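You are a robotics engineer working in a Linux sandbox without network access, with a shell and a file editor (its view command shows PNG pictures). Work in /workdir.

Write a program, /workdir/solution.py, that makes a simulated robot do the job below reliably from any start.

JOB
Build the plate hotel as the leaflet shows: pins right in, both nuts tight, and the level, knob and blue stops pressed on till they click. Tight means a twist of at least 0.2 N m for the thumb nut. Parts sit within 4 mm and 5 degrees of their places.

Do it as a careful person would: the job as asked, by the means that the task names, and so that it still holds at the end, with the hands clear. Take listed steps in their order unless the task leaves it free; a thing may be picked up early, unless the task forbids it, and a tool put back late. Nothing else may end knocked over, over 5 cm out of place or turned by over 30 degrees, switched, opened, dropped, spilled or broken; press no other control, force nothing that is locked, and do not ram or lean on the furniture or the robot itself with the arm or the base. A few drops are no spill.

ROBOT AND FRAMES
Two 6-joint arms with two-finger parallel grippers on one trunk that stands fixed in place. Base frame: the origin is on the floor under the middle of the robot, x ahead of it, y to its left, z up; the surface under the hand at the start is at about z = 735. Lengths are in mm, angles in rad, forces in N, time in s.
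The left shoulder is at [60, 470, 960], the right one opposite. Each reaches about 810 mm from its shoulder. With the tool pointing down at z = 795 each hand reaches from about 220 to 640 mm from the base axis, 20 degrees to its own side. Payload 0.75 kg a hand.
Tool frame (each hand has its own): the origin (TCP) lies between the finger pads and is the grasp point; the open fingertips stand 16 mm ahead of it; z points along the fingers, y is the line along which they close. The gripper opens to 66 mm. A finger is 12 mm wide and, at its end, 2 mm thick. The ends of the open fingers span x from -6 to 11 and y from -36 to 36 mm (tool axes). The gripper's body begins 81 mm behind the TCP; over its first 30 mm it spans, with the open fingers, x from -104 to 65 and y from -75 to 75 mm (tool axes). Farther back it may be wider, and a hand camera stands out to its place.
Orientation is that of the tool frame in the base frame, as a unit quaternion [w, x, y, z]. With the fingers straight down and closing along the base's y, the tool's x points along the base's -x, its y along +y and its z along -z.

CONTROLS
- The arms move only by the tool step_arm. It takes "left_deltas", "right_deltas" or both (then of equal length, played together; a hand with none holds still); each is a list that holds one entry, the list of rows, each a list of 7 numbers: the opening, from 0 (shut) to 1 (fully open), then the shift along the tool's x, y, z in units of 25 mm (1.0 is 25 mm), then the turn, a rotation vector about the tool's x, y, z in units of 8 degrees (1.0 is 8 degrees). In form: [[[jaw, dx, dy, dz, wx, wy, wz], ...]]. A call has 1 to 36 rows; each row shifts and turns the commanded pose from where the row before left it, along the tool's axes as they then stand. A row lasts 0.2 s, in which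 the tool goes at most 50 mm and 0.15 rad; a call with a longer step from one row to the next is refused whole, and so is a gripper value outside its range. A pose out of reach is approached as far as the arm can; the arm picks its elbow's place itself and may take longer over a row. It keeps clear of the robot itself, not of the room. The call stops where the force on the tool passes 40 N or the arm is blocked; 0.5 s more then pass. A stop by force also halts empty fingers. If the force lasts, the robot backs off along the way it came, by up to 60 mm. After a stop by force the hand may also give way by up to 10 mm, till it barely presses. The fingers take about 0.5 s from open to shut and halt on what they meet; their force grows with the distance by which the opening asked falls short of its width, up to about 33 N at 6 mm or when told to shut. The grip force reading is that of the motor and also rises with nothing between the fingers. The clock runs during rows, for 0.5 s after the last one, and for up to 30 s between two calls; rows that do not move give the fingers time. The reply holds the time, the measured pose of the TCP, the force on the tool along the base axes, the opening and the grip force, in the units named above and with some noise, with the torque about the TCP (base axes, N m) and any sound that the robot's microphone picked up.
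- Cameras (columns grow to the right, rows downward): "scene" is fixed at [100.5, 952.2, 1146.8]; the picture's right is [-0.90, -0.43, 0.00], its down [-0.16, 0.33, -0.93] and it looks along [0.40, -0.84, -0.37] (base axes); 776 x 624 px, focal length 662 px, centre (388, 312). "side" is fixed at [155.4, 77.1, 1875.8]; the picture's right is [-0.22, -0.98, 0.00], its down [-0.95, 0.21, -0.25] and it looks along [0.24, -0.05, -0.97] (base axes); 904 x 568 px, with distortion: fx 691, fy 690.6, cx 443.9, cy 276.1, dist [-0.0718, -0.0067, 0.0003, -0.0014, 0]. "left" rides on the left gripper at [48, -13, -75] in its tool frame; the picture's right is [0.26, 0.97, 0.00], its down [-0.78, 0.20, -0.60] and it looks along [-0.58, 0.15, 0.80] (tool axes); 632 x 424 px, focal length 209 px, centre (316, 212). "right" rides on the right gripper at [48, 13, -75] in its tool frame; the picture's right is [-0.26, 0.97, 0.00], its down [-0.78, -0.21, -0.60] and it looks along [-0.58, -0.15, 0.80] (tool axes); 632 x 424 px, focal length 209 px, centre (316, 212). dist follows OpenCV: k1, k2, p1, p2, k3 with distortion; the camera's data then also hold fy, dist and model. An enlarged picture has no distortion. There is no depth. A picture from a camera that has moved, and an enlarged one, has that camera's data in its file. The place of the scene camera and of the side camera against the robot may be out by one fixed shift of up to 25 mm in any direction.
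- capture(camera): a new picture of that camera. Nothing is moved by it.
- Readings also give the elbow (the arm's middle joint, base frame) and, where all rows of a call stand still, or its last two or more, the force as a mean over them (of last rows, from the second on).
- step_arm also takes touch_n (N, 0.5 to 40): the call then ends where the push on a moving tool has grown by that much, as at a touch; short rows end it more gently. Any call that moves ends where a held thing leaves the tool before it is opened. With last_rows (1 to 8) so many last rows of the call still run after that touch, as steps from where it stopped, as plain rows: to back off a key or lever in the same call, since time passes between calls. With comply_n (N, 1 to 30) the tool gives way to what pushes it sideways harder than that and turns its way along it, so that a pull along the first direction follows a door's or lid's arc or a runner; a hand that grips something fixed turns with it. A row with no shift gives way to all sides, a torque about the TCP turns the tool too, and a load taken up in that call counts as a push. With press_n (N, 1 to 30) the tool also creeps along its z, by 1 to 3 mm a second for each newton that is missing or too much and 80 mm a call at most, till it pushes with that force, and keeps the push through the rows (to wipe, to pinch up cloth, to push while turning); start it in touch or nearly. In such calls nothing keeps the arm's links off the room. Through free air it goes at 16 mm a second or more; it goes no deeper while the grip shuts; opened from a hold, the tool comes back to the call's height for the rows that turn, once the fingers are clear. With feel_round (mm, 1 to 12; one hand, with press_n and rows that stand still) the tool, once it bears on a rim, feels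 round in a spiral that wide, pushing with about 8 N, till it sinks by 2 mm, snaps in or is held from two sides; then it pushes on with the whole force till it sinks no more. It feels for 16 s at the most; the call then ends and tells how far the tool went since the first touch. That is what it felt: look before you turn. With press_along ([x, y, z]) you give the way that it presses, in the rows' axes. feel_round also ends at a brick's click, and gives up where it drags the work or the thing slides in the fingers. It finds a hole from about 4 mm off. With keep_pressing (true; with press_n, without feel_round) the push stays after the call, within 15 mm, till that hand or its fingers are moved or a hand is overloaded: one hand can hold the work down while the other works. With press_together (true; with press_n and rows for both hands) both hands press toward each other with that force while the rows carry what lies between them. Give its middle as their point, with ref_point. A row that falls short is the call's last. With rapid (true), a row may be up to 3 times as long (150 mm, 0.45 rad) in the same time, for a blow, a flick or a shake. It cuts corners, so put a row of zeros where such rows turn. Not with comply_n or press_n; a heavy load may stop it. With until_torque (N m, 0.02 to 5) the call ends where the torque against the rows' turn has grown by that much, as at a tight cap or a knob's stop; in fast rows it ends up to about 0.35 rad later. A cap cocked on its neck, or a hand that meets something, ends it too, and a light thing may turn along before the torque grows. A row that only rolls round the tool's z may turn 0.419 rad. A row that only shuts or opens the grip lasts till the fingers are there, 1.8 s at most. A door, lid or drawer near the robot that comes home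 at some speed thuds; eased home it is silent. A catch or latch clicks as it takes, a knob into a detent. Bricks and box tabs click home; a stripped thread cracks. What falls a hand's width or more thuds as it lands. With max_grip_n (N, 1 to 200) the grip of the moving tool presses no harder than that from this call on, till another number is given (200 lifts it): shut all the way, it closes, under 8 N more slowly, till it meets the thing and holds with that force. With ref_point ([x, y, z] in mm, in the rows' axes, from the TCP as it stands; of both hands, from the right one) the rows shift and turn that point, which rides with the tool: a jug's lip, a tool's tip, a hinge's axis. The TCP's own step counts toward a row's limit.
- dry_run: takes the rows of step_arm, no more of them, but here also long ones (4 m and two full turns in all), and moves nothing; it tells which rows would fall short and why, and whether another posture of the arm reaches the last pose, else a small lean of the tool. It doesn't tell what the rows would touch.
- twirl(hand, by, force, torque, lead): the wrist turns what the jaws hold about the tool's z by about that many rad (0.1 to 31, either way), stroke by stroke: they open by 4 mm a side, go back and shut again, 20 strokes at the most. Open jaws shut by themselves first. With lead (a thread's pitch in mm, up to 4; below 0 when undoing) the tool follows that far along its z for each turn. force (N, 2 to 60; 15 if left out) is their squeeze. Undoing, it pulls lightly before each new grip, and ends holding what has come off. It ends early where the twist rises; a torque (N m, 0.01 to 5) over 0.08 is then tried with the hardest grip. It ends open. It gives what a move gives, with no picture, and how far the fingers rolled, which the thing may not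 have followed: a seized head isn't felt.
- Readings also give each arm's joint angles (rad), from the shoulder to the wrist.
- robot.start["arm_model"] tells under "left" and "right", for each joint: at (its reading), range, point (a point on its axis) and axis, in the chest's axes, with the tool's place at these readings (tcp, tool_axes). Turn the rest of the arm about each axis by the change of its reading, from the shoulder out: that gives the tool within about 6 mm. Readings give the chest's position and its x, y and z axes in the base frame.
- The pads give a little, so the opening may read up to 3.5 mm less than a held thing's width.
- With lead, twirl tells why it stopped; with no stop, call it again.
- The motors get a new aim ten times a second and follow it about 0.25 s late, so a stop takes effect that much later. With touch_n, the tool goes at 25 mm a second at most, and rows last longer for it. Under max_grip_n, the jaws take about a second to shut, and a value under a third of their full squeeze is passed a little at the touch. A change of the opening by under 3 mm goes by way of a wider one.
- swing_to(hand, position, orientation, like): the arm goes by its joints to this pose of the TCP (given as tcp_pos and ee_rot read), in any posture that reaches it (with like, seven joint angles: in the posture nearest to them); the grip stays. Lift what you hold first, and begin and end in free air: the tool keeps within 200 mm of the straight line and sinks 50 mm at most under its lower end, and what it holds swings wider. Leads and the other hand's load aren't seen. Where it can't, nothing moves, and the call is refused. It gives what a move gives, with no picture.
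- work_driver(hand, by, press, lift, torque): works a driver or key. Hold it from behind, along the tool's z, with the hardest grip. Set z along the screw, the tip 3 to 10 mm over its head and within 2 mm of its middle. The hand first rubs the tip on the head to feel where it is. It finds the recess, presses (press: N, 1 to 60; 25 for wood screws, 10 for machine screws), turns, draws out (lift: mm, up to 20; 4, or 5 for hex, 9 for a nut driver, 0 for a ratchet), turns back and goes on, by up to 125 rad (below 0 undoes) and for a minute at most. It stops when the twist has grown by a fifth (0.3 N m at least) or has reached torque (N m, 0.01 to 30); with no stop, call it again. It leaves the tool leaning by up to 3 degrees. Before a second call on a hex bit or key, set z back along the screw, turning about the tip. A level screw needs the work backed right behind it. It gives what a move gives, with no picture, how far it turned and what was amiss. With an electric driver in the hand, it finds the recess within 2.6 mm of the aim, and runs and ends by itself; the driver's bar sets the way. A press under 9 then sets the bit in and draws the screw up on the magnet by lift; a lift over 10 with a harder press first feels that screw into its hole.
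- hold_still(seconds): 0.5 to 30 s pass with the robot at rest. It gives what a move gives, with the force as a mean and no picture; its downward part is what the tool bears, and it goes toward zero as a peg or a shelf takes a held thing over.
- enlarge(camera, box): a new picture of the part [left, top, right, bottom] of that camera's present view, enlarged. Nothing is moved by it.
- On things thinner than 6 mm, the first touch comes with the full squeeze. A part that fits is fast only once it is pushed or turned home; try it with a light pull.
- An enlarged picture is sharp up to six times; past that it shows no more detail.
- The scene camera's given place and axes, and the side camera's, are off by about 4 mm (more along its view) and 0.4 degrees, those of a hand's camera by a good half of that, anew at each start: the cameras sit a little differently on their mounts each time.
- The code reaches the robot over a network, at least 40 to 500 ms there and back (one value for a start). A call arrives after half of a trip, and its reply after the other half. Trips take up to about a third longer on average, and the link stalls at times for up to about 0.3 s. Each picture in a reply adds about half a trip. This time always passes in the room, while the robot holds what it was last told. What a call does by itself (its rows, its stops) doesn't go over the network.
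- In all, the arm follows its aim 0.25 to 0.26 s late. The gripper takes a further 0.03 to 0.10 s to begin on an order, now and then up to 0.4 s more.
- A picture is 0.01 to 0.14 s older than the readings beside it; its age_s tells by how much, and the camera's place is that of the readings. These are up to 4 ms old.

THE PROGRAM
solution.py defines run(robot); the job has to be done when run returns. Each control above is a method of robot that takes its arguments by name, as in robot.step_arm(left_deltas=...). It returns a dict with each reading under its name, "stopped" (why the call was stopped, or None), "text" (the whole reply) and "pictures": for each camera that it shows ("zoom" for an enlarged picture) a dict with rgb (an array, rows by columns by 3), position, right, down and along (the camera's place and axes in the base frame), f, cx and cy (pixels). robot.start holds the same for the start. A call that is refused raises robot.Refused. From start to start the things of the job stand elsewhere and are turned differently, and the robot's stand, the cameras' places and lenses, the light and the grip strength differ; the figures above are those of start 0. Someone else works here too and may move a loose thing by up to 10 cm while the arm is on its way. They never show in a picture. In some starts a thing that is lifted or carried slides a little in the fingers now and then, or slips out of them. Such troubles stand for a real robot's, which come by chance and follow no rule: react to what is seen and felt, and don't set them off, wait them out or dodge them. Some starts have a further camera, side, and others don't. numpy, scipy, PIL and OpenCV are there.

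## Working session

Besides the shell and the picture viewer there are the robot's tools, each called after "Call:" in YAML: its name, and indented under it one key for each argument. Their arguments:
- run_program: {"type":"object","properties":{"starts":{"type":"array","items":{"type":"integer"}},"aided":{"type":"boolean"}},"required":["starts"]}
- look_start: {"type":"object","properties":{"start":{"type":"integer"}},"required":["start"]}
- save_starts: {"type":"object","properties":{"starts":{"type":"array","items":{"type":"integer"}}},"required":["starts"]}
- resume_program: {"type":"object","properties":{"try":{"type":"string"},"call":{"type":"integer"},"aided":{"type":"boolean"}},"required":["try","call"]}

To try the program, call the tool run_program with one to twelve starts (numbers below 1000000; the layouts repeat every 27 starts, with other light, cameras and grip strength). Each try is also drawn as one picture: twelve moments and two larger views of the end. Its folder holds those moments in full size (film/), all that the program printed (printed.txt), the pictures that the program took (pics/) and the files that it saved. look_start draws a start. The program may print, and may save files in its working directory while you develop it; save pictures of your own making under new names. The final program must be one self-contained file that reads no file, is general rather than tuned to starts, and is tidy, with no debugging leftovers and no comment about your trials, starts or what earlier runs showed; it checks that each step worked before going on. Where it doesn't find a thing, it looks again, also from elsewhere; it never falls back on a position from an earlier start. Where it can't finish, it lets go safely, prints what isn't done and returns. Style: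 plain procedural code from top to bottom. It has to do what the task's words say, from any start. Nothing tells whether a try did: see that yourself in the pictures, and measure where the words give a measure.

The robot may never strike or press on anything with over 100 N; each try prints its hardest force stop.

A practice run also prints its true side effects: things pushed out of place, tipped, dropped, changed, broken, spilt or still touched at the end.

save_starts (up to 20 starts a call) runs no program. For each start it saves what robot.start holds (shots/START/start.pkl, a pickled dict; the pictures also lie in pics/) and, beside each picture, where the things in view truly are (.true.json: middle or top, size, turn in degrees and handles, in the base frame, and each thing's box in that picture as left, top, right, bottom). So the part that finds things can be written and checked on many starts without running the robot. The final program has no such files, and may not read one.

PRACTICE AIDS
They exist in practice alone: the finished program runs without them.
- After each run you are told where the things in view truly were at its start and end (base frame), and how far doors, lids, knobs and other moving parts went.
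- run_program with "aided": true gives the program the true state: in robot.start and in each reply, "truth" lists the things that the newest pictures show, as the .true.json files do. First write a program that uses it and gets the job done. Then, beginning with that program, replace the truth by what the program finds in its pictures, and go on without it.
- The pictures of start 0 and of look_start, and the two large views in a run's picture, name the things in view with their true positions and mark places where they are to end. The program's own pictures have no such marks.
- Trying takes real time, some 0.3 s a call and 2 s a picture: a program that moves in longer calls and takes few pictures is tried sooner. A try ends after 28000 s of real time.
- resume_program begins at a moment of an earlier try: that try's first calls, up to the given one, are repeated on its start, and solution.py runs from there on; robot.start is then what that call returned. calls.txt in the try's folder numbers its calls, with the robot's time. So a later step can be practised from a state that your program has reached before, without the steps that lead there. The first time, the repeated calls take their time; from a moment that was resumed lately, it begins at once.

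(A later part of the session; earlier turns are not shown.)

```bash
cd /workdir; cat src/a_base.py src/b_shape.py src/c_parts.py
```

```text
"""Builds the plate hotel.

The hand cameras fit edge models of the parts to their pictures. Every grip and
every fit is planned against a model of the room, steered by those pictures and
checked before the next one begins. Lengths are in mm, angles in rad.
"""
import functools
import itertools
from types import SimpleNamespace as Record

import cv2
import numpy as np
from numpy import cos, pi, radians, sin
from numpy.linalg import inv, norm
from scipy.spatial import ConvexHull
from scipy.spatial.transform import Rotation

cv2.setNumThreads(1)
EX, EY, EZ = np.eye(3)


# ---------------------------------------------------------------- poses

def rot_x(a):
    return np.array([[1, 0, 0], [0, cos(a), -sin(a)], [0, sin(a), cos(a)]])


def rot_y(a):
    return np.array([[cos(a), 0, sin(a)], [0, 1, 0], [-sin(a), 0, cos(a)]])


def rot_z(a):
    return np.array([[cos(a), -sin(a), 0], [sin(a), cos(a), 0], [0, 0, 1]])


def turn(vector):
    return cv2.Rodrigues(np.array(vector, float))[0]


def turn_vector(R):
    return Rotation.from_matrix(R[:3, :3]).as_rotvec()


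def pose(R=np.eye(3), p=(0, 0, 0)):
    T = np.eye(4)
    T[:3, :3] = R
    T[:3, 3] = p
    return T


def shift(x, y=None, z=None):
    return pose(p=x if y is None else (x, y, z))


def twist_pose(d):
    return pose(turn(d[3:]), d[:3])


def screw_pose(d):
    """The pose that a steady motion by the twist d ends in."""
    return np.linalg.matrix_power(twist_pose(d / 64), 64)


def twist_of(T):
    return np.r_[T[:3, 3], turn_vector(T)]


def apply(T, points):
    return np.asarray(points, float) @ T[:3, :3].T + T[:3, 3]


def blend(A, B, t):
    return pose(A[:3, :3] @ turn(t * turn_vector(A[:3, :3].T @ B[:3, :3])),
                A[:3, 3] + t * (B[:3, 3] - A[:3, 3]))


def unit(v):
    return v / np.maximum(norm(v, axis=-1, keepdims=True), 1e-12)


def wrap(a):
    return (a + pi) % (2 * pi) - pi


def yaw_of(T):
    return np.arctan2(T[1, 0], T[0, 0])


# ---------------------------------------------------------------- shapes
# A shape is a set of convex solids. Its edge samples are rows of
# [point, tangent, normal of one face, normal of the other, solid, smooth].

def axis_frame(axis):
    """Maps (u, v, along) to x, y, z for a solid drawn out along x, y or z."""
    return {"x": np.array([EY, EZ, EX]), "y": np.array([EX, EZ, EY]), "z": np.eye(3)}[axis]


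def hull(corners, step=2.5):
    """The convex solid with these corners."""
    corners = np.array(corners, float)
    skin = ConvexHull(corners)
    planes, rows = skin.equations * [1, 1, 1, -1], []
    for i, k in itertools.product(range(len(planes)), range(3)):
        j = skin.neighbors[i, k]
        n1, n2 = planes[i, :3], planes[j, :3]
        if i < j and n1 @ n2 < 0.9999:
            a, b = corners[np.delete(skin.simplices[i], k)]
            count = int(round(norm(b - a) / step - 0.3))
            rows += [np.r_[a + (b - a) * (m + 0.5) / count, unit(b - a), n1, n2, 0, n1 @ n2 > 0.9]
                     for m in range(count)]
    return Record(planes=np.unique(planes.round(5), axis=0), samples=np.array(rows).reshape(-1, 14),
                  cones=[], corners=corners)


def prism(axis, outline, lo, hi, step=2.5):
    """A convex outline drawn out from lo to hi along the axis."""
    return hull(np.array([(*p, h) for p in outline for h in (lo, hi)]) @ axis_frame(axis), step)


def box(x0, x1, y0, y1, z0, z1, step=2.5):
    x0, x1, y0, y1 = min(x0, x1), max(x0, x1), min(y0, y1), max(y0, y1)
    return prism("z", [(x0, y0), (x1, y0), (x1, y1), (x0, y1)], z0, z1, step)


def circle_samples(F, centre, r, h, n1, n2, smooth, step=1.5):
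    a = np.linspace(0, 2 * pi, max(12, int(2 * pi * r / step)), endpoint=False)
    out = np.c_[cos(a), sin(a), 0 * a]
    return np.c_[(out * r + [*centre, h]) @ F, np.c_[-sin(a), cos(a), 0 * a] @ F,
                 (out * n1[0] + EZ * n1[1]) @ F, (out * n2[0] + EZ * n2[1]) @ F,
                 0 * a, smooth + 0 * a]


def lathe(axis, centre, profile):
    """A convex round solid; the profile lists (radius, height) from bottom to top."""
    F, P = axis_frame(axis), np.array(profile, float)
    side = np.diff(P, axis=0)
    normals = np.vstack([[0, -1], unit(np.c_[side[:, 1], -side[:, 0]]), [0, 1]])
    samples = [circle_samples(F, centre, *P[i], normals[i], normals[i + 1],
                              normals[i] @ normals[i + 1] > 0.6) for i in range(len(P))]
    a = np.arange(8) * pi / 4
    ring = np.c_[cos(a), sin(a)] * P[:, 0].max() + centre
    solid = prism(axis, ring, P[0, 1], P[-1, 1], step=1e3)
    solid.samples = np.vstack(samples)
    solid.cones = [(F, np.array([*centre, 0.0]), P[i], P[i + 1], normals[i + 1])
                   for i in range(len(side)) if norm(side[i]) > 2]
    return solid


def rounded(r, lo, hi, below, above):
    """The profile of a cylinder whose rims are rounded by these radii."""
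    arc = radians([15, 45, 75])
    bottom = [(r - below * (1 - sin(a)), lo + below * (1 - cos(a))) for a in [0, *arc[1:2], pi / 2]]
    top = [(r - above * (1 - cos(a)), hi - above * (1 - sin(a))) for a in [0, *arc[1:2], pi / 2]]
    return (bottom if below else [(r, lo)]) + (top if above else [(r, hi)])


def hole(axis, centre, r, h, facing):
    """The rim of a hole in a face that looks along (+1) or against (-1) the axis."""
    samples = circle_samples(axis_frame(axis), centre, r, h, (0, facing), (0, facing), 0)
    return Record(planes=None, samples=samples, cones=[])


def make_shape(items):
    solids = [s for s in items if s.planes is not None]
    samples, cones = [], []
    for i, item in enumerate(solids + [s for s in items if s.planes is None]):
        samples.append(item.samples + np.eye(14)[12] * i)
        cones += [(i, *c) for c in item.cones]
    shape = Record(planes=np.vstack([s.planes for s in solids]), cones=cones,
                   first=np.cumsum([0] + [len(s.planes) for s in solids[:-1]]),
                   corners=[s.corners for s in solids])
    shape.lo, shape.hi = np.vstack(shape.corners).min(0), np.vstack(shape.corners).max(0)
    S = np.vstack(samples)
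    point, n1, n2 = S[:, :3], S[:, 6:9], S[:, 9:12]
    past1, past2 = [depth_outside(shape, point + 0.4 * (a - b)) < 0 for a, b in ((n1, n2), (n2, n1))]
    outside = depth_outside(shape, point + 0.4 * (n1 + n2)) > 0
    seam = ((n1 * n2).sum(1) < 0.6) & outside & (past1 != past2)
    shape.all_samples = S
    shape.kept = (outside | (past1 != past2)) & ~seam
    shape.samples = S[shape.kept]
    return shape


def depth_outside(shape, points):
    """About how far the points lie outside the shape (negative inside)."""
    height = points @ shape.planes[:, :3].T - shape.planes[:, 3]
    return np.maximum.reduceat(height, shape.first, axis=1).min(1)


def sight_blocked(shape, eye, points, grow=-0.2):
    """For each point and solid, whether the solid stands between the eye and the point."""
    N = shape.planes[:, :3].astype(np.float32)
    room = (shape.planes[:, 3] + grow - N @ eye).astype(np.float32)
    rate = (points - eye).astype(np.float32) @ N.T
    t = room / np.where(np.abs(rate) < 1e-6, 1e-6, rate)
    enter = np.maximum.reduceat(np.where(rate <= -1e-6, t, 0), shape.first, axis=1)
    leave = np.minimum.reduceat(np.where(rate > -1e-6, t, 1), shape.first, axis=1)
    return enter < np.minimum(leave, 1)


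def facing_edges(shape, eye):
    """The edge samples that face the eye (shape frame); the last column marks outlines."""
    S = shape.samples
    view = unit(eye - S[:, :3])
    f1, f2 = (S[:, 6:9] * view).sum(1), (S[:, 9:12] * view).sum(1)
    outline = np.minimum(f1, f2) < 0
    keep = (np.maximum(f1, f2) > 0.02) & (outline | (S[:, 13] == 0))
    rows = [np.c_[S[:, :13], outline][keep]]
    for i, F, centre, a, b, n in shape.cones:
        e = F @ eye - centre
        c = (n @ a - n[1] * e[2]) / max(n[0] * np.hypot(e[0], e[1]), 1e-9)
        if abs(c) < 1:
            count = int(norm(b - a) / 1.5)
            along = a + (b - a) * (np.arange(count)[:, None] + 0.5) / count
            for angle in np.arctan2(e[1], e[0]) + np.arccos(c) * np.array([1, -1]):
                B = np.array([[cos(angle), sin(angle), 0], EZ])
                rest = np.r_[unit(b - a) @ B @ F, n @ B @ F, n @ B @ F, i, 1]
                rows.append(np.c_[(along @ B + centre) @ F, np.tile(rest, (count, 1))])
    return np.vstack(rows)


# ---------------------------------------------------------------- the kit and the robot's body

TABLE = 735.0
BOTH = (-1, 1)
PAD = np.array([2.8, 0, 11.0])


def peg(centre, r, lo, hi, axis="z"):
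    return lathe(axis, centre, [(r, lo), (r, hi - 1.8), (r - 1, hi)])


def foot_solids():
    solids = [box(-165, 165, -100, 100, 0, 14, 4), lathe("z", (-135.3, -59.8), [(16.7, 14), (16.7, 20)]),
              hole("z", (-135.3, -59.8), 13.4, 20, 1)]
    end_wall = (31.3, 14), (31.3, 54), (27.2, 54), (25.5, 51), (25.5, 14)
    long_wall = (14, 14), (14, 54), (9.3, 54), (7.6, 51), (7.6, 14)
    for x, s in itertools.product((-60, 60), BOTH):
        solids += [prism("y", [(x + s * a, z) for a, z in end_wall], 61.8, 89.8),
                   prism("x", [(75.8 + s * a, z) for a, z in long_wall], x - 25.5, x + 25.5),
                   hole("y", (x, 34), 3.5, 75.8 + s * 14, s)]
    for s in BOTH:
        solids.append(box(138 + s * 18, 138 + s * 15.4, -74.8, -44.8, 14, 30))
        solids += [box(138 + s * 15.4, 138 + s * 2.9, -59.8 + t * 15, -59.8 + t * 12.4, 14, 30) for t in BOTH]
    return solids


def upright_solids():
    solids = [box(-25, 25, -6.9, 6.9, 0, 75.7), box(-9, 9, -6.9, 6.9, 115.8, 146.2),
              box(-9, 9, -6.9, 6.9, 172.3, 185.2), peg((0, 0), 2.9, 185.2, 208)]
    for s in BOTH:
        solids += [box(s * 9, s * 25, -6.9, 6.9, 75.7, 185.2), hole("y", (0, 20), 3.4, s * 6.9, s)]
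    for top in (71.7, 142):
        solids.append(box(-19.7, 19.7, -16.4, -13.6, top - 20.3, top))
        solids += [box(s * 16.7, s * 19.7, -13.6, -6.9, top - 20.3, top) for s in BOTH]
    return solids


def nest_solids():
    solids = [box(-15, 15, -85.5, 85.5, 21.8, 29.8), box(-24, 24, -85.5, -81.7, 0, 21.8),
              box(-15, 15, 80.3, 85.5, 0, 21.8), peg((0, -74.6), 2.9, 29.8, 40)]
    for s, (outer, inner) in itertools.product(BOTH, ((-63.2, -44), (73.6, 54.4))):
        solids += [box(s * 15, s * 47, outer, inner, 24.7, 29.4), box(s * 44.6, s * 47, outer, inner, 29.4, 37.1),
                   box(s * 28, s * 44.6, outer, outer - 2.4 * np.sign(outer), 29.4, 37.1)]
    return solids


def bar_solids():
    return [box(-85, 85, -13, 13, 0, 10), peg((0, 0), 4, 10, 22)] + [hole("z", (x, 0), 4, 10, 1) for x in (-60, 60)]


def pin_solids():
    a = np.arange(6) * pi / 3
    return [prism("y", np.c_[cos(a), sin(a)] * 9.2, -30, 0, 1.5), peg((0, 0), 2.9, 0, 29, "y")]


def post_solids():
    wall = (6.4, 43.7), (6.4, 58), (4.1, 58), (2.5, 56.4), (2.5, 43.7)
    return ([box(-15, 15, -12, 12, 0, 40, 1.5), box(-26.6, 26.6, -6.4, 6.4, 40, 43.7, 1.5)]
            + [prism("x", [(s * a, z) for a, z in wall], -26.6, 26.6, 1.5) for s in BOTH]
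            + [box(s * 25.2, s * 26.6, -2.5, 2.5, 43.7, 58, 1.5) for s in BOTH])


def finger_solids(s):
    """One finger, in the tool frame, with the gripper shut."""
    def section(z, back, front, outer):
        return [(x, s * y, z) for x in (back, front) for y in (0.095 * (16 - z), outer)]
    knee = section(-39.5, -21.2, 19.2, 25.5)
    return [hull(section(15.7, -1.7, 7.8, 2.0) + knee, 1.0),
            hull(knee + section(-47, -25, 26.5, 27) + section(-53, -26, 26, 27) + section(-59, -21.5, 21.4, 27), 3.0),
            box(-18.9, 18.9, s * 7.7, s * 26.1, -78, -59, 1.0)]


def hand_solids():
    bracket = (-116, -106), (-104, -84), (-60, -100), (-36, -108), (-36, -130), (-72, -132)
    return [box(-31, 31, -76, 76, -95, -74), box(-36, 25, -25, 25, -135, -95), box(30, 68, -27, 27, -90, -64),
            prism("y", bracket, -26, 26), lathe("z", (0, 0), [(40, -235), (40, -130)])]


def make_kind(solids, rest=np.eye(4), symmetry=1, axis=EZ, grips=(), tilts=(0, 60)):
    """rest is the pose on the table; a grip is (point, closing line, width); tilts bound the tool's lean."""
    return Record(shape=make_shape(solids), rest=rest, grips=grips, tilts=radians(tilts),
                  turns=[pose(turn(axis * 2 * pi * k / symmetry)) for k in range(symmetry)])


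def round_kind(solids, height, width):
    return make_kind(solids, symmetry=24, grips=[((0, 0, height), EY, width)], tilts=(0, 55))


HOLDER = [box(-30, 30, -14.2, 14.2, -6, -0.6, 1.5), box(-26.8, 26.8, -6.3, 6.3, -0.6, 11.5, 1.5)]
TARGET_IN_HOLDER = make_shape(HOLDER + [box(-23, 23, -2, 2, 11.5, 60, 1.5)])
FINGERS = {s: make_shape(finger_solids(s)) for s in BOTH}
HAND = make_shape(hand_solids())
LIMB = make_shape([lathe("z", (0, 0), [(44, -30), (44, 310)])])
KINDS = {
    "foot": make_kind(foot_solids(), grips=[((x, 75.8, 42), EY, 28) for x in (-60, 60)]
                      + [((138, -59.8, 23), EY, 30), ((138, -59.8, 23), EX, 36)]
                      + [((-135.3, -59.8, 20.5), rot_z(k * pi / 4) @ EX, 33.4) for k in range(4)]),
    "upright": make_kind(upright_solids(), pose(rot_x(-pi / 2), (0, -92.6, 6.9)),
                         grips=[((0, -2, 100), EX, 50)], tilts=(45, 100)),
    "pin": make_kind(pin_solids(), shift(0, 15, 8), 6, EY, [((0, -18, 1), EX, 18.4)], (0, 50)),
    "bar": make_kind(bar_solids(), symmetry=2,
                     grips=[((x, 0, 8), EY, 26) for x in (-22, 22)] + [((0, 0, 17.5), EX, 8)]),
    "nut": round_kind([lathe("z", (0, 0), [(7.8, 0), (7.8, 6.8)]), hole("z", (0, 0), 3.1, 18, 1),
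                       lathe("z", (0, 0), [(13, 6.8), (13, 17), (12, 18)])], 13, 26),
    "knob": round_kind([lathe("z", (0, 0), [(10.9, 0), (10.9, 12.8)]),
                        lathe("z", (0, 0), [(10.9, 12.8)] + rounded(16, 17.1, 29, 0, 3.5))], 22, 32),
    "nest": make_kind(nest_solids(), grips=[((0, y, 26), EX, 30) for y in (30, 10)]),
    "stop": round_kind([lathe("z", (0, 0), rounded(9, 0, 18, 1, 1.7))], 11.5, 18),
    "post": make_kind(post_solids(), symmetry=2,
                      grips=[((0, 0, 34), EY, 24), ((0, 0, 49), EY, 12.8), ((0, 0, 50), EX, 53.2)]),
    "level": round_kind([lathe("z", (0, 0), rounded(13, 0, 18, 1.5, 2)), hole("z", (0, 0), 4.7, 18, 1),
                         hole("z", (0, 0), 11.5, 18, 1)], 15, 26),
    "holder": make_kind(HOLDER),
    "target": make_kind([box(-23, 23, -2, 2, 0, 60, 1.5)], shift(0, 0, 6), 2, grips=[((0, 0, 46), EY, 4)]),
    "leaflet": make_kind([box(-209, 209, 0, 3, 0, 304, 5)], pose(rot_x(radians(-29.5)), (0, 0, 2))),
    "unseen": make_kind([box(170, 900, -800, 800, TABLE, TABLE + 90, 1e3),
                         prism("y", [(620, TABLE), (750, TABLE + 320), (950, TABLE + 320), (950, TABLE)], -800, 800, 1e3)]),
    "stand": make_kind([box(-300, 170, -690, 690, TABLE - 60, TABLE + 100, 1e3)]
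                       + [lathe("z", (60, s * 470), [(95, TABLE + 100), (95, TABLE + 260)]) for s in BOTH]),
}
```

```bash
cd /workdir; cat src/d_fit.py src/e_track.py src/f_arm.py
```

```text
# ---------------------------------------------------------------- fitting shapes to pictures
# Poses here are in the camera's frame: x right, y down, z along the view.

def make_picture(raw):
    rgb = np.asarray(raw["rgb"])[..., :3]
    tone = np.log(cv2.GaussianBlur(rgb.astype(np.float32), (0, 0), 0.7) + 25)
    return Record(rgb=rgb, tone=tone, f=float(raw["f"]), size=np.array(rgb.shape[1::-1]),
                  centre=np.array([raw["cx"], raw["cy"]]) - 0.5,
                  pose=pose(Rotation.from_matrix(np.array([raw["right"], raw["down"], raw["along"]]).T)
                            .as_matrix(), raw["position"]))


def project(picture, points):
    return points[..., :2] / np.maximum(points[..., 2:], 1e-3) * picture.f + picture.centre


def in_picture(picture, points, margin=4):
    uv = project(picture, points)
    return (points[..., 2] > 20) & (uv > margin).all(-1) & (uv < picture.size - 1 - margin).all(-1)


def read_pixels(image, uv):
    flat = uv.reshape(len(uv), -1, 2).astype(np.float32)
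    found = cv2.remap(image, flat, None, cv2.INTER_LINEAR, borderMode=cv2.BORDER_REPLICATE)
    return found.reshape(uv.shape[:-1] + image.shape[2:])


def unhidden(points, blockers):
    """Which camera-frame points no blocker (shape, pose, margin) hides."""
    free = np.ones(len(points), bool)
    for shape, T, margin in blockers:
        back = inv(T)
        eye, local = back[:3, 3], apply(back, points)
        rate = np.where(np.abs(local - eye) < 1e-6, 1e-6, local - eye)
        t = np.sort([(shape.lo - 2 * margin - eye) / rate, (shape.hi + 2 * margin - eye) / rate], axis=0)
        near = free & (np.maximum(t[0].max(1), 0) < np.minimum(t[1].min(1), 1))
        if near.any():
            free[near] = ~sight_blocked(shape, eye, local[near], margin).any(1)
    return free


def edges_in_view(pictures, bodies, T, blockers, spacing=3.5):
    """The visible edge samples of bodies [(shape, pose in T's frame)].

    Rows of [point, tangent, outline, index of the sharpest picture of it, index of the body].
    """
    rows = []
    for i, (shape, B) in enumerate(bodies):
        eye = inv(T @ B)[:3, 3]
        S = facing_edges(shape, eye)
        X = apply(T @ B, S[:, :3])
        which, scale = np.full(len(S), -1), np.zeros(len(S))
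        for k in np.argsort([p.f for p in pictures]):
            seen = in_picture(pictures[k], X)
            which[seen], scale[seen] = k, pictures[k].f / X[seen, 2]
        keep = np.arange(len(S)) * 0.618034 % 1 < 2 * scale / spacing
        if keep.any():
            S, X, which = S[keep], X[keep], which[keep]
            own = sight_blocked(shape, eye, S[:, :3])
            keep = ~(own & (S[:, 12:13] != np.arange(own.shape[1]))).any(1)
            others = [(s, T @ C, -0.2) for j, (s, C) in enumerate(bodies) if j != i]
            keep[keep] = unhidden(X[keep], list(blockers) + others)
            rows.append(np.c_[apply(B, S[:, :3]), S[:, 3:6] @ B[:3, :3].T, S[:, 13], which,
                              np.full(len(S), i)][keep])
    return np.vstack(rows + [np.zeros((0, 9))])


def edge_geometry(picture, S, T):
    """Pixel, normal and the normal's rate of change with a twist of T, for each sample."""
    X, D = apply(T, S[:, :3]), S[:, 3:6] @ T[:3, :3].T
    tangent = D[:, :2] - X[:, :2] * D[:, 2:] / X[:, 2:]
    usable = norm(tangent, axis=1) > 0.25
    normal = unit(tangent) @ [[0, 1], [-1, 0]]
    slope = np.c_[normal, -(normal * X[:, :2]).sum(1) / X[:, 2]] * picture.f / X[:, 2:] @ T[:3, :3]
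    return project(picture, X), normal, np.c_[slope, np.cross(S[:, :3], slope)], usable


def edge_peaks(picture, uv, normal, reach):
    """Where along each normal the picture has an edge, and how distinct it is (0 to 1)."""
    across = np.arange(-reach - 2, reach + 3.0)
    tangent = normal @ [[0, 1], [-1, 0]]
    grid = (uv[:, None, None] + across[None, :, None, None] * normal[:, None, None]
            + np.array([-1.5, 0, 1.5])[None, None, :, None] * tangent[:, None, None])
    tone = read_pixels(picture.tone, grid)
    mean = tone.mean(2)
    step = norm(mean[:, 2:] - mean[:, :-2], axis=2) / 2
    skew = norm(tone[:, 1:-1, 2] - tone[:, 1:-1, 0], axis=2) / 3
    left, mid, right = step[:, :-2], step[:, 1:-1], step[:, 2:]
    peak = (mid >= left) & (mid > right) & (skew[:, 1:-1] < 0.5 * mid + 0.004)
    offset = across[2:-2] + 0.5 * (left - right) / np.minimum(left - 2 * mid + right, -1e-6) * peak
    strength = np.maximum(mid - 0.015, 0)
    return offset, peak * strength / (strength + 0.06)


def edge_equations(pictures, S, T, width):
    """Soft matches of the samples to picture edges about width pixels off."""
    J, miss, weight = np.zeros((len(S), 6)), np.zeros(len(S)), np.zeros(len(S))
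    usable = np.zeros(len(S), bool)
    for k, picture in enumerate(pictures):
        mine = S[:, 7] == k
        if mine.any():
            uv, normal, J[mine], usable[mine] = edge_geometry(picture, S[mine], T)
            offset, strength = edge_peaks(picture, uv, normal, int(2.5 * width + 1))
            belief = strength * np.exp(-0.5 * (offset / width) ** 2)
            total = belief.sum(1)
            miss[mine] = (belief * offset).sum(1) / (total + 1e-9)
            weight[mine] = total / (total + 0.25) * usable[mine]
    return J, miss, weight, usable


def slide_to_fit(picture, shape, T, blockers, spread):
    """T slid to where most of the shape's edges meet the picture's.

    It slides along its own axes, and along the twist by which the covariance spread moves it most.
    """
    S = edges_in_view([picture], [(shape, np.eye(4))], T, blockers, 2.5)
    S = S[::len(S) // 150 + 1]
    if len(S) < 8:
        return T
    J = edge_geometry(picture, S, T)[2]
    rates, twists = np.linalg.eig(spread @ J.T @ J / len(S))
    loosest = twists[:, rates.real.argmax()].real
    loosest = loosest / np.percentile(np.abs(J @ loosest), 80)
    moves = [shift(axis * d) for axis in np.eye(3) for d in np.arange(-12, 12, 0.6)]
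    moves += [screw_pose(loosest * d) for d in np.arange(-45, 45, 1.2)]
    rows = np.vstack([np.c_[apply(M, S[:, :3]), S[:, 3:6] @ M[:3, :3].T, S[:, 6:]] for M in moves])
    return T @ moves[edge_equations([picture], rows, T, 1)[2].reshape(len(moves), -1).sum(1).argmax()]


def fit_pose(pictures, bodies, T, spread, blockers=(), widths=(6, 4, 3, 2, 1.4, 1), prior=None):
    """Moves T so that the bodies' edges meet those in the pictures.

    spread gives the prior's deviations for a twist of T (or its covariance). Returns the
    pose, its covariance, the share of the outline that was matched and the sample count.
    """
    prior = T if prior is None else prior
    spread = np.asarray(spread, float)
    belief = inv(spread if spread.ndim == 2 else np.diag(spread ** 2))
    result = Record(pose=T, cov=inv(belief), match=0.0, count=0, score=0.0)
    for stage, width in enumerate(widths):
        if stage % 2 == 0:
            S = edges_in_view(pictures, bodies, T, blockers)
            if len(S) < 8:
                return result
        for _ in range(3):
            J, miss, weight, usable = edge_equations(pictures, S, T, width)
            w = weight / (1.5 * max(width, 1)) ** 2
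            info = (J.T * w) @ J + belief
            step = np.linalg.solve(info, J.T @ (w * miss) - belief @ twist_of(inv(prior) @ T))
            T = T @ twist_pose(step)
            if np.abs(J @ step).mean() < 0.05 * width:
                break
    outline = usable & (S[:, 6] > 0)
    return Record(pose=T, cov=inv(info), count=int(outline.sum()), score=float(weight.sum()),
                  match=float((weight[outline] > 0.4).mean()) if outline.any() else 0.0)


# ---------------------------------------------------------------- where everything is
# Arms, cameras and things are nodes of a tree; each has a pose in its parent. One Kalman
# filter holds the errors of all these poses, six for a node. An arm's are its joint offsets.

room = Record()


def adjoint(T):
    A = np.kron(np.eye(2), T[:3, :3])
    A[:3, 3:] = np.cross(T[:3, 3], T[:3, :3].T).T
    return A


def spread_at(frame, spread):
    """The covariance of a twist whose deviations are given in another frame of the same body."""
    A = adjoint(frame) * spread
    return A @ A.T


def add_node(parent, local, spread, **more):
    count = len(room.cov)
    node = Record(slot=slice(count, count + 6), parent=parent, local=local, basis=np.eye(6), offsets=None)
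    vars(node).update(more)
    room.cov = np.pad(room.cov, (0, 6))
    room.cov[node.slot, node.slot] = np.diag(np.square(spread))
    room.nodes.append(node)
    return node


def place(node):
    return node.local if node.parent is None else place(node.parent) @ node.local


def rates(node):
    """How the node's twist, in its own frame, depends on the filter's errors."""
    if node is None:
        return np.zeros((6, len(room.cov)))
    J = adjoint(inv(node.local)) @ rates(node.parent)
    J[:, node.slot] += node.basis
    return J


def relative(node, base):
    """The node's pose as seen from base, and the rates of that pose."""
    Z = place(node) if base is None else inv(place(base)) @ place(node)
    return Z, rates(node) - adjoint(inv(Z)) @ rates(base)


def correct(H, S, change, cov):
    """Takes in that the quantity with rates H and covariance S changed and now has this covariance."""
    gain = room.cov @ H.T @ inv(S)
    errors = gain @ change
    room.cov = room.cov - gain @ (S - cov) @ gain.T
    room.cov = (room.cov + room.cov.T) / 2
    for node in room.nodes:
        if node.offsets is None:
            node.local = node.local @ twist_pose(errors[node.slot])
        else:
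            node.offsets = node.offsets + errors[node.slot]
            node.local = tool_pose(node, node.q + node.offsets)


def measure(node, base, Z, noise):
    """Takes in that the node stands at Z in base, give or take the covariance noise."""
    believed, H = relative(node, base)
    S = H @ room.cov @ H.T + noise
    correct(H, S, twist_of(inv(believed) @ Z), np.zeros((6, 6)))


def loosen(node, noise, kept=1.0):
    """Lets the node's own pose stray by the covariance noise; kept is the share that it remembers."""
    room.cov[node.slot] *= kept
    room.cov[:, node.slot] *= kept
    room.cov[node.slot, node.slot] += noise


def hand_over(node, parent):
    """From now on the node rides with this parent."""
    local, H = relative(node, parent)
    A = np.eye(len(room.cov))
    A[node.slot] = H
    room.cov = A @ room.cov @ A.T
    node.parent, node.local = parent, local


def add_thing(kind, parent, local, spread=(0,) * 6):
    thing = add_node(parent, local, spread, kind=kind, shape=KINDS[kind].shape, built=False, tight=False)
    room.things.append(thing)
    return thing


def body_of(thing):
    return thing.shape, place(thing)


def middle_of(shape):
    return (shape.lo + shape.hi) / 2


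def centre_of(thing):
    return apply(place(thing), middle_of(thing.shape))


def upright_frame(thing):
    """The frame at the thing's middle that has the room's axes, in the thing's own frame."""
    return pose(place(thing)[:3, :3].T, middle_of(thing.shape))


def things_of(kind, built=False):
    return [t for t in room.things if t.kind == kind and t.built == built]


def rides_on(thing, node):
    return thing is not None and (thing is node or rides_on(thing.parent, node))
# ---------------------------------------------------------------- the arms
# q holds the six joint angles as the motors read them. The soft joints trail their command
# by a sag and by the friction band, so the command runs that much ahead of the path.

UPPER_ARM, FOREARM, WRIST, BEND, OPEN = 305.85, 300.0, 199.75, 0.19596, 66.0
LOWEST = np.array([-2.9, -1.7, 0.5, -2.9, 0.22, -2.9])
HIGHEST = np.array([2.9, 1.2, 2.9, 2.9, 2.1, 2.9])
STIFFNESS = np.array([72, 240, 210, 30, 130, 9]) * 1e3
WANDER = np.array([1.0, 1.0, 1.0, 2.5, 2.0, 2.5]) / 1e3


def link_poses(arm, q):
    s = arm.side
    upper = pose(rot_z(s * q[0]) @ rot_y(q[1] + BEND), (60, -470 * s, 960))
    fore = upper @ pose(rot_y(q[2] - BEND), (0, 0, UPPER_ARM))
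    wrist = fore @ pose(rot_z(s * q[3]) @ rot_y(q[4]) @ rot_z(s * q[5]), (0, 0, FOREARM))
    return upper, fore, wrist @ shift(0, 0, WRIST)


def tool_pose(arm, q):
    return link_poses(arm, q)[2]


def jacobian(arm, q):
    """The tool's twist, in its own frame, for a turn of each joint."""
    upper, fore, tool = [inv(tool_pose(arm, q)) @ T for T in link_poses(arm, q)]
    s = arm.side
    axes = np.array([s * upper[:3, :3] @ rot_y(-q[1] - BEND) @ EZ, upper[:3, 1], fore[:3, 1], s * fore[:3, 2],
                     rot_z(-s * q[5]) @ EY, s * EZ])
    points = np.array([upper[:3, 3], upper[:3, 3], fore[:3, 3]] + [-WRIST * EZ] * 3)
    return np.c_[np.cross(points, axes), axes].T


def joints_for(arm, T):
    """The motor angles that truly bring the tool to T, or None."""
    s, T = arm.side, inv(place(arm.parent)) @ T @ inv(arm.tool.local)
    wrist = T[:3, 3] - WRIST * T[:3, 2] - (60, -470 * s, 960)
    fold = (wrist @ wrist - UPPER_ARM ** 2 - FOREARM ** 2) / (2 * UPPER_ARM * FOREARM)
    if abs(fold) > 1:
        return None
    heading, elbow = np.arctan2(wrist[1], wrist[0]), np.arccos(fold)
    pitch = np.arctan2(norm(wrist[:2]), wrist[2]) - np.arctan2(FOREARM * sin(elbow), UPPER_ARM + FOREARM * fold)
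    M = (rot_z(heading) @ rot_y(pitch + elbow)).T @ T[:3, :3]
    q = np.array([s * heading, pitch - BEND, elbow + BEND, s * np.arctan2(M[1, 2], M[0, 2]),
                  np.arccos(np.clip(M[2, 2], -1, 1)), s * np.arctan2(M[2, 1], -M[2, 0])]) - arm.offsets
    return q if (q > LOWEST).all() and (q < HIGHEST).all() else None


def true_pose(arm, q):
    return place(arm.parent) @ tool_pose(arm, q + arm.offsets) @ arm.tool.local


def set_joints(arm, q):
    """Takes in new motor angles. What the offsets do not explain fades as the arm moves."""
    step = twist_of(inv(tool_pose(arm, arm.q)) @ tool_pose(arm, q))
    kept = np.exp(-norm(step[:3]) / 200 - norm(step[3:]) / 0.8)
    arm.q, arm.basis, arm.local = q, jacobian(arm, q + arm.offsets), tool_pose(arm, q + arm.offsets)
    arm.tool.local = blend(np.eye(4), arm.tool.local, kept)
    noise = (arm.basis * WANDER ** 2) @ arm.basis.T + np.diag([0.2] * 3 + [0] * 3)
    loosen(arm.tool, (1 - kept ** 2) * noise, kept)


def read_joints(arm, reply):
    """The joint readings, refined by the finer reading of the tool's position."""
    q = np.delete(reply[arm.name + "_joint angles"], 2)
    miss = apply(inv(tool_pose(arm, q)), reply[arm.name + "_tcp_pos"])
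    J = jacobian(arm, q)[:3]
    return q + J.T @ np.linalg.solve(J @ J.T + 100 * np.eye(3), miss)


def take_reply(reply):
    for arm in room.arms:
        if arm.name + "_tcp_pos" in reply:
            set_joints(arm, read_joints(arm, reply))
            arm.width = float(reply[arm.name + "_grip_width"])
    room.heard += reply["text"].partition("heard:")[2].partition("\n")[0]
    return reply


def sag_and_band(q):
    """By how much the command has to lead the joints to bear the arm's weight, and to overcome friction."""
    load = 8.1 * sin(q[1] + BEND) + 4.8 * sin(q[1] + q[2])
    return np.array([[0, -2.3 * load, -7.5, 0, 0, 0], [1.9, 4 + abs(load), 5, 3, 2, 2.5]]) / 1e3


def stand_easy(arm):
    """Takes it that the command just bears the arm where it is."""
    arm.goal, arm.strain, arm.aim = arm.q, np.zeros(6), arm.q + sag_and_band(arm.q)[0]


def add_arm(name, stand, start):
    base = add_node(stand, np.eye(4), [1.5, 1.5, 1.5, 0.002, 0.002, 0.002])
    arm = add_node(base, np.eye(4), [0.015, 0.02, 0.025, 0.05, 0.06, 0.06], name=name, offsets=np.zeros(6),
                   side=-1 if name == "left" else 1, width=OPEN, jaw=OPEN)
    arm.q = read_joints(arm, start)
    stand_easy(arm)
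    arm.tool = add_node(arm, np.eye(4), [0.8, 0.8, 0.5, 0.003, 0.003, 0.003])
    arm.mount = inv(tool_pose(arm, arm.q)) @ make_picture(start["pictures"][name]).pose
    arm.camera = add_node(arm.tool, arm.mount, [2.5, 2.5, 2.5, 0.005, 0.005, 0.005])
    set_joints(arm, arm.q)
    return arm


def steps_between(arm, a, b, length, angle):
    """Joint angles from a (left out) to b, in steps that move the tool no more than that."""
    count = 1
    while True:
        path = [a + (b - a) * k / count for k in range(count + 1)]
        poses = [tool_pose(arm, q) for q in path]
        moves = np.array([twist_of(inv(A) @ B) for A, B in zip(poses, poses[1:])])
        excess = max(norm(moves[:, :3], axis=1).max() / length, norm(moves[:, 3:], axis=1).max() / angle)
        if excess <= 1:
            return path[1:]
        count = int(count * excess) + 1


def play(moves, **options):
    """Plays pairs of an arm and its commanded joint angles. Returns False if the robot stopped the move."""
    for first in range(0, len(moves[0][1]), 36):
        rows = {}
        for arm, aims in moves:
            for q in aims[first:first + 36]:
                step = twist_of(inv(tool_pose(arm, arm.aim)) @ tool_pose(arm, q))
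                row = [float(v) for v in (arm.jaw / OPEN, *step[:3] / 25, *step[3:] / radians(8))]
                rows.setdefault(arm.name + "_deltas", [[]])[0].append(row)
                arm.aim = q
        reply = take_reply(room.robot.step_arm(**rows, **options))
        if reply["stopped"] or "out of reach" in reply["text"]:
            for arm, _ in moves:
                stand_easy(arm)
            return False
    return True


def command(arm, aims, **options):
    return play([(arm, [q for a, b in zip([arm.aim] + aims, aims) for q in steps_between(arm, a, b, 48, 0.147)])],
                **options)


def aims_for(arm, path):
    """The commanded joint angles that take the arm along the path."""
    aims = []
    for q in path:
        moving = np.abs(q - arm.goal) > 4e-4
        arm.goal, arm.strain = np.where(moving, q, arm.goal), np.where(moving, np.sign(q - arm.goal), arm.strain)
        sag, band = sag_and_band(arm.goal)
        aims.append(arm.goal + sag + band * arm.strain)
    return aims + aims[-1:]


def bear_on(arm, path, **options):
    """Commands the path of joint angles, even if something holds the tool back."""
    return command(arm, aims_for(arm, path), **options)


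def follow(arm, path):
    """Moves through free air along the path of joint angles."""
    sag, band = sag_and_band(arm.q)
    arm.goal, arm.strain = arm.q, np.clip((arm.aim - arm.q - sag) / band, -1, 1)
    done = bear_on(arm, path)
    sag, band = sag_and_band(arm.q)
    arm.goal, arm.aim = arm.q, arm.q + sag + band * arm.strain
    return done


def press(arm, wrench, rows=3):
    """Pushes with this force and torque (N and N mm, in the tool's frame) from where the tool is."""
    spring = jacobian(arm, arm.q).T @ wrench / STIFFNESS
    sag, band = sag_and_band(arm.q)
    arm.goal, arm.strain = arm.q + spring, np.tanh(spring / band)
    aims = [arm.aim + (arm.goal + sag + band * arm.strain - arm.aim) * (k + 1) / rows for k in range(rows)]
    return command(arm, aims + aims[-1:])


def relax(arm):
    """Takes all push off the tool, which stays where it is."""
    press(arm, np.zeros(6), 1)


def set_jaw(arm, width, rows=1):
    arm.jaw = float(np.clip(width, 0, OPEN))
    command(arm, [arm.aim] * rows)
```

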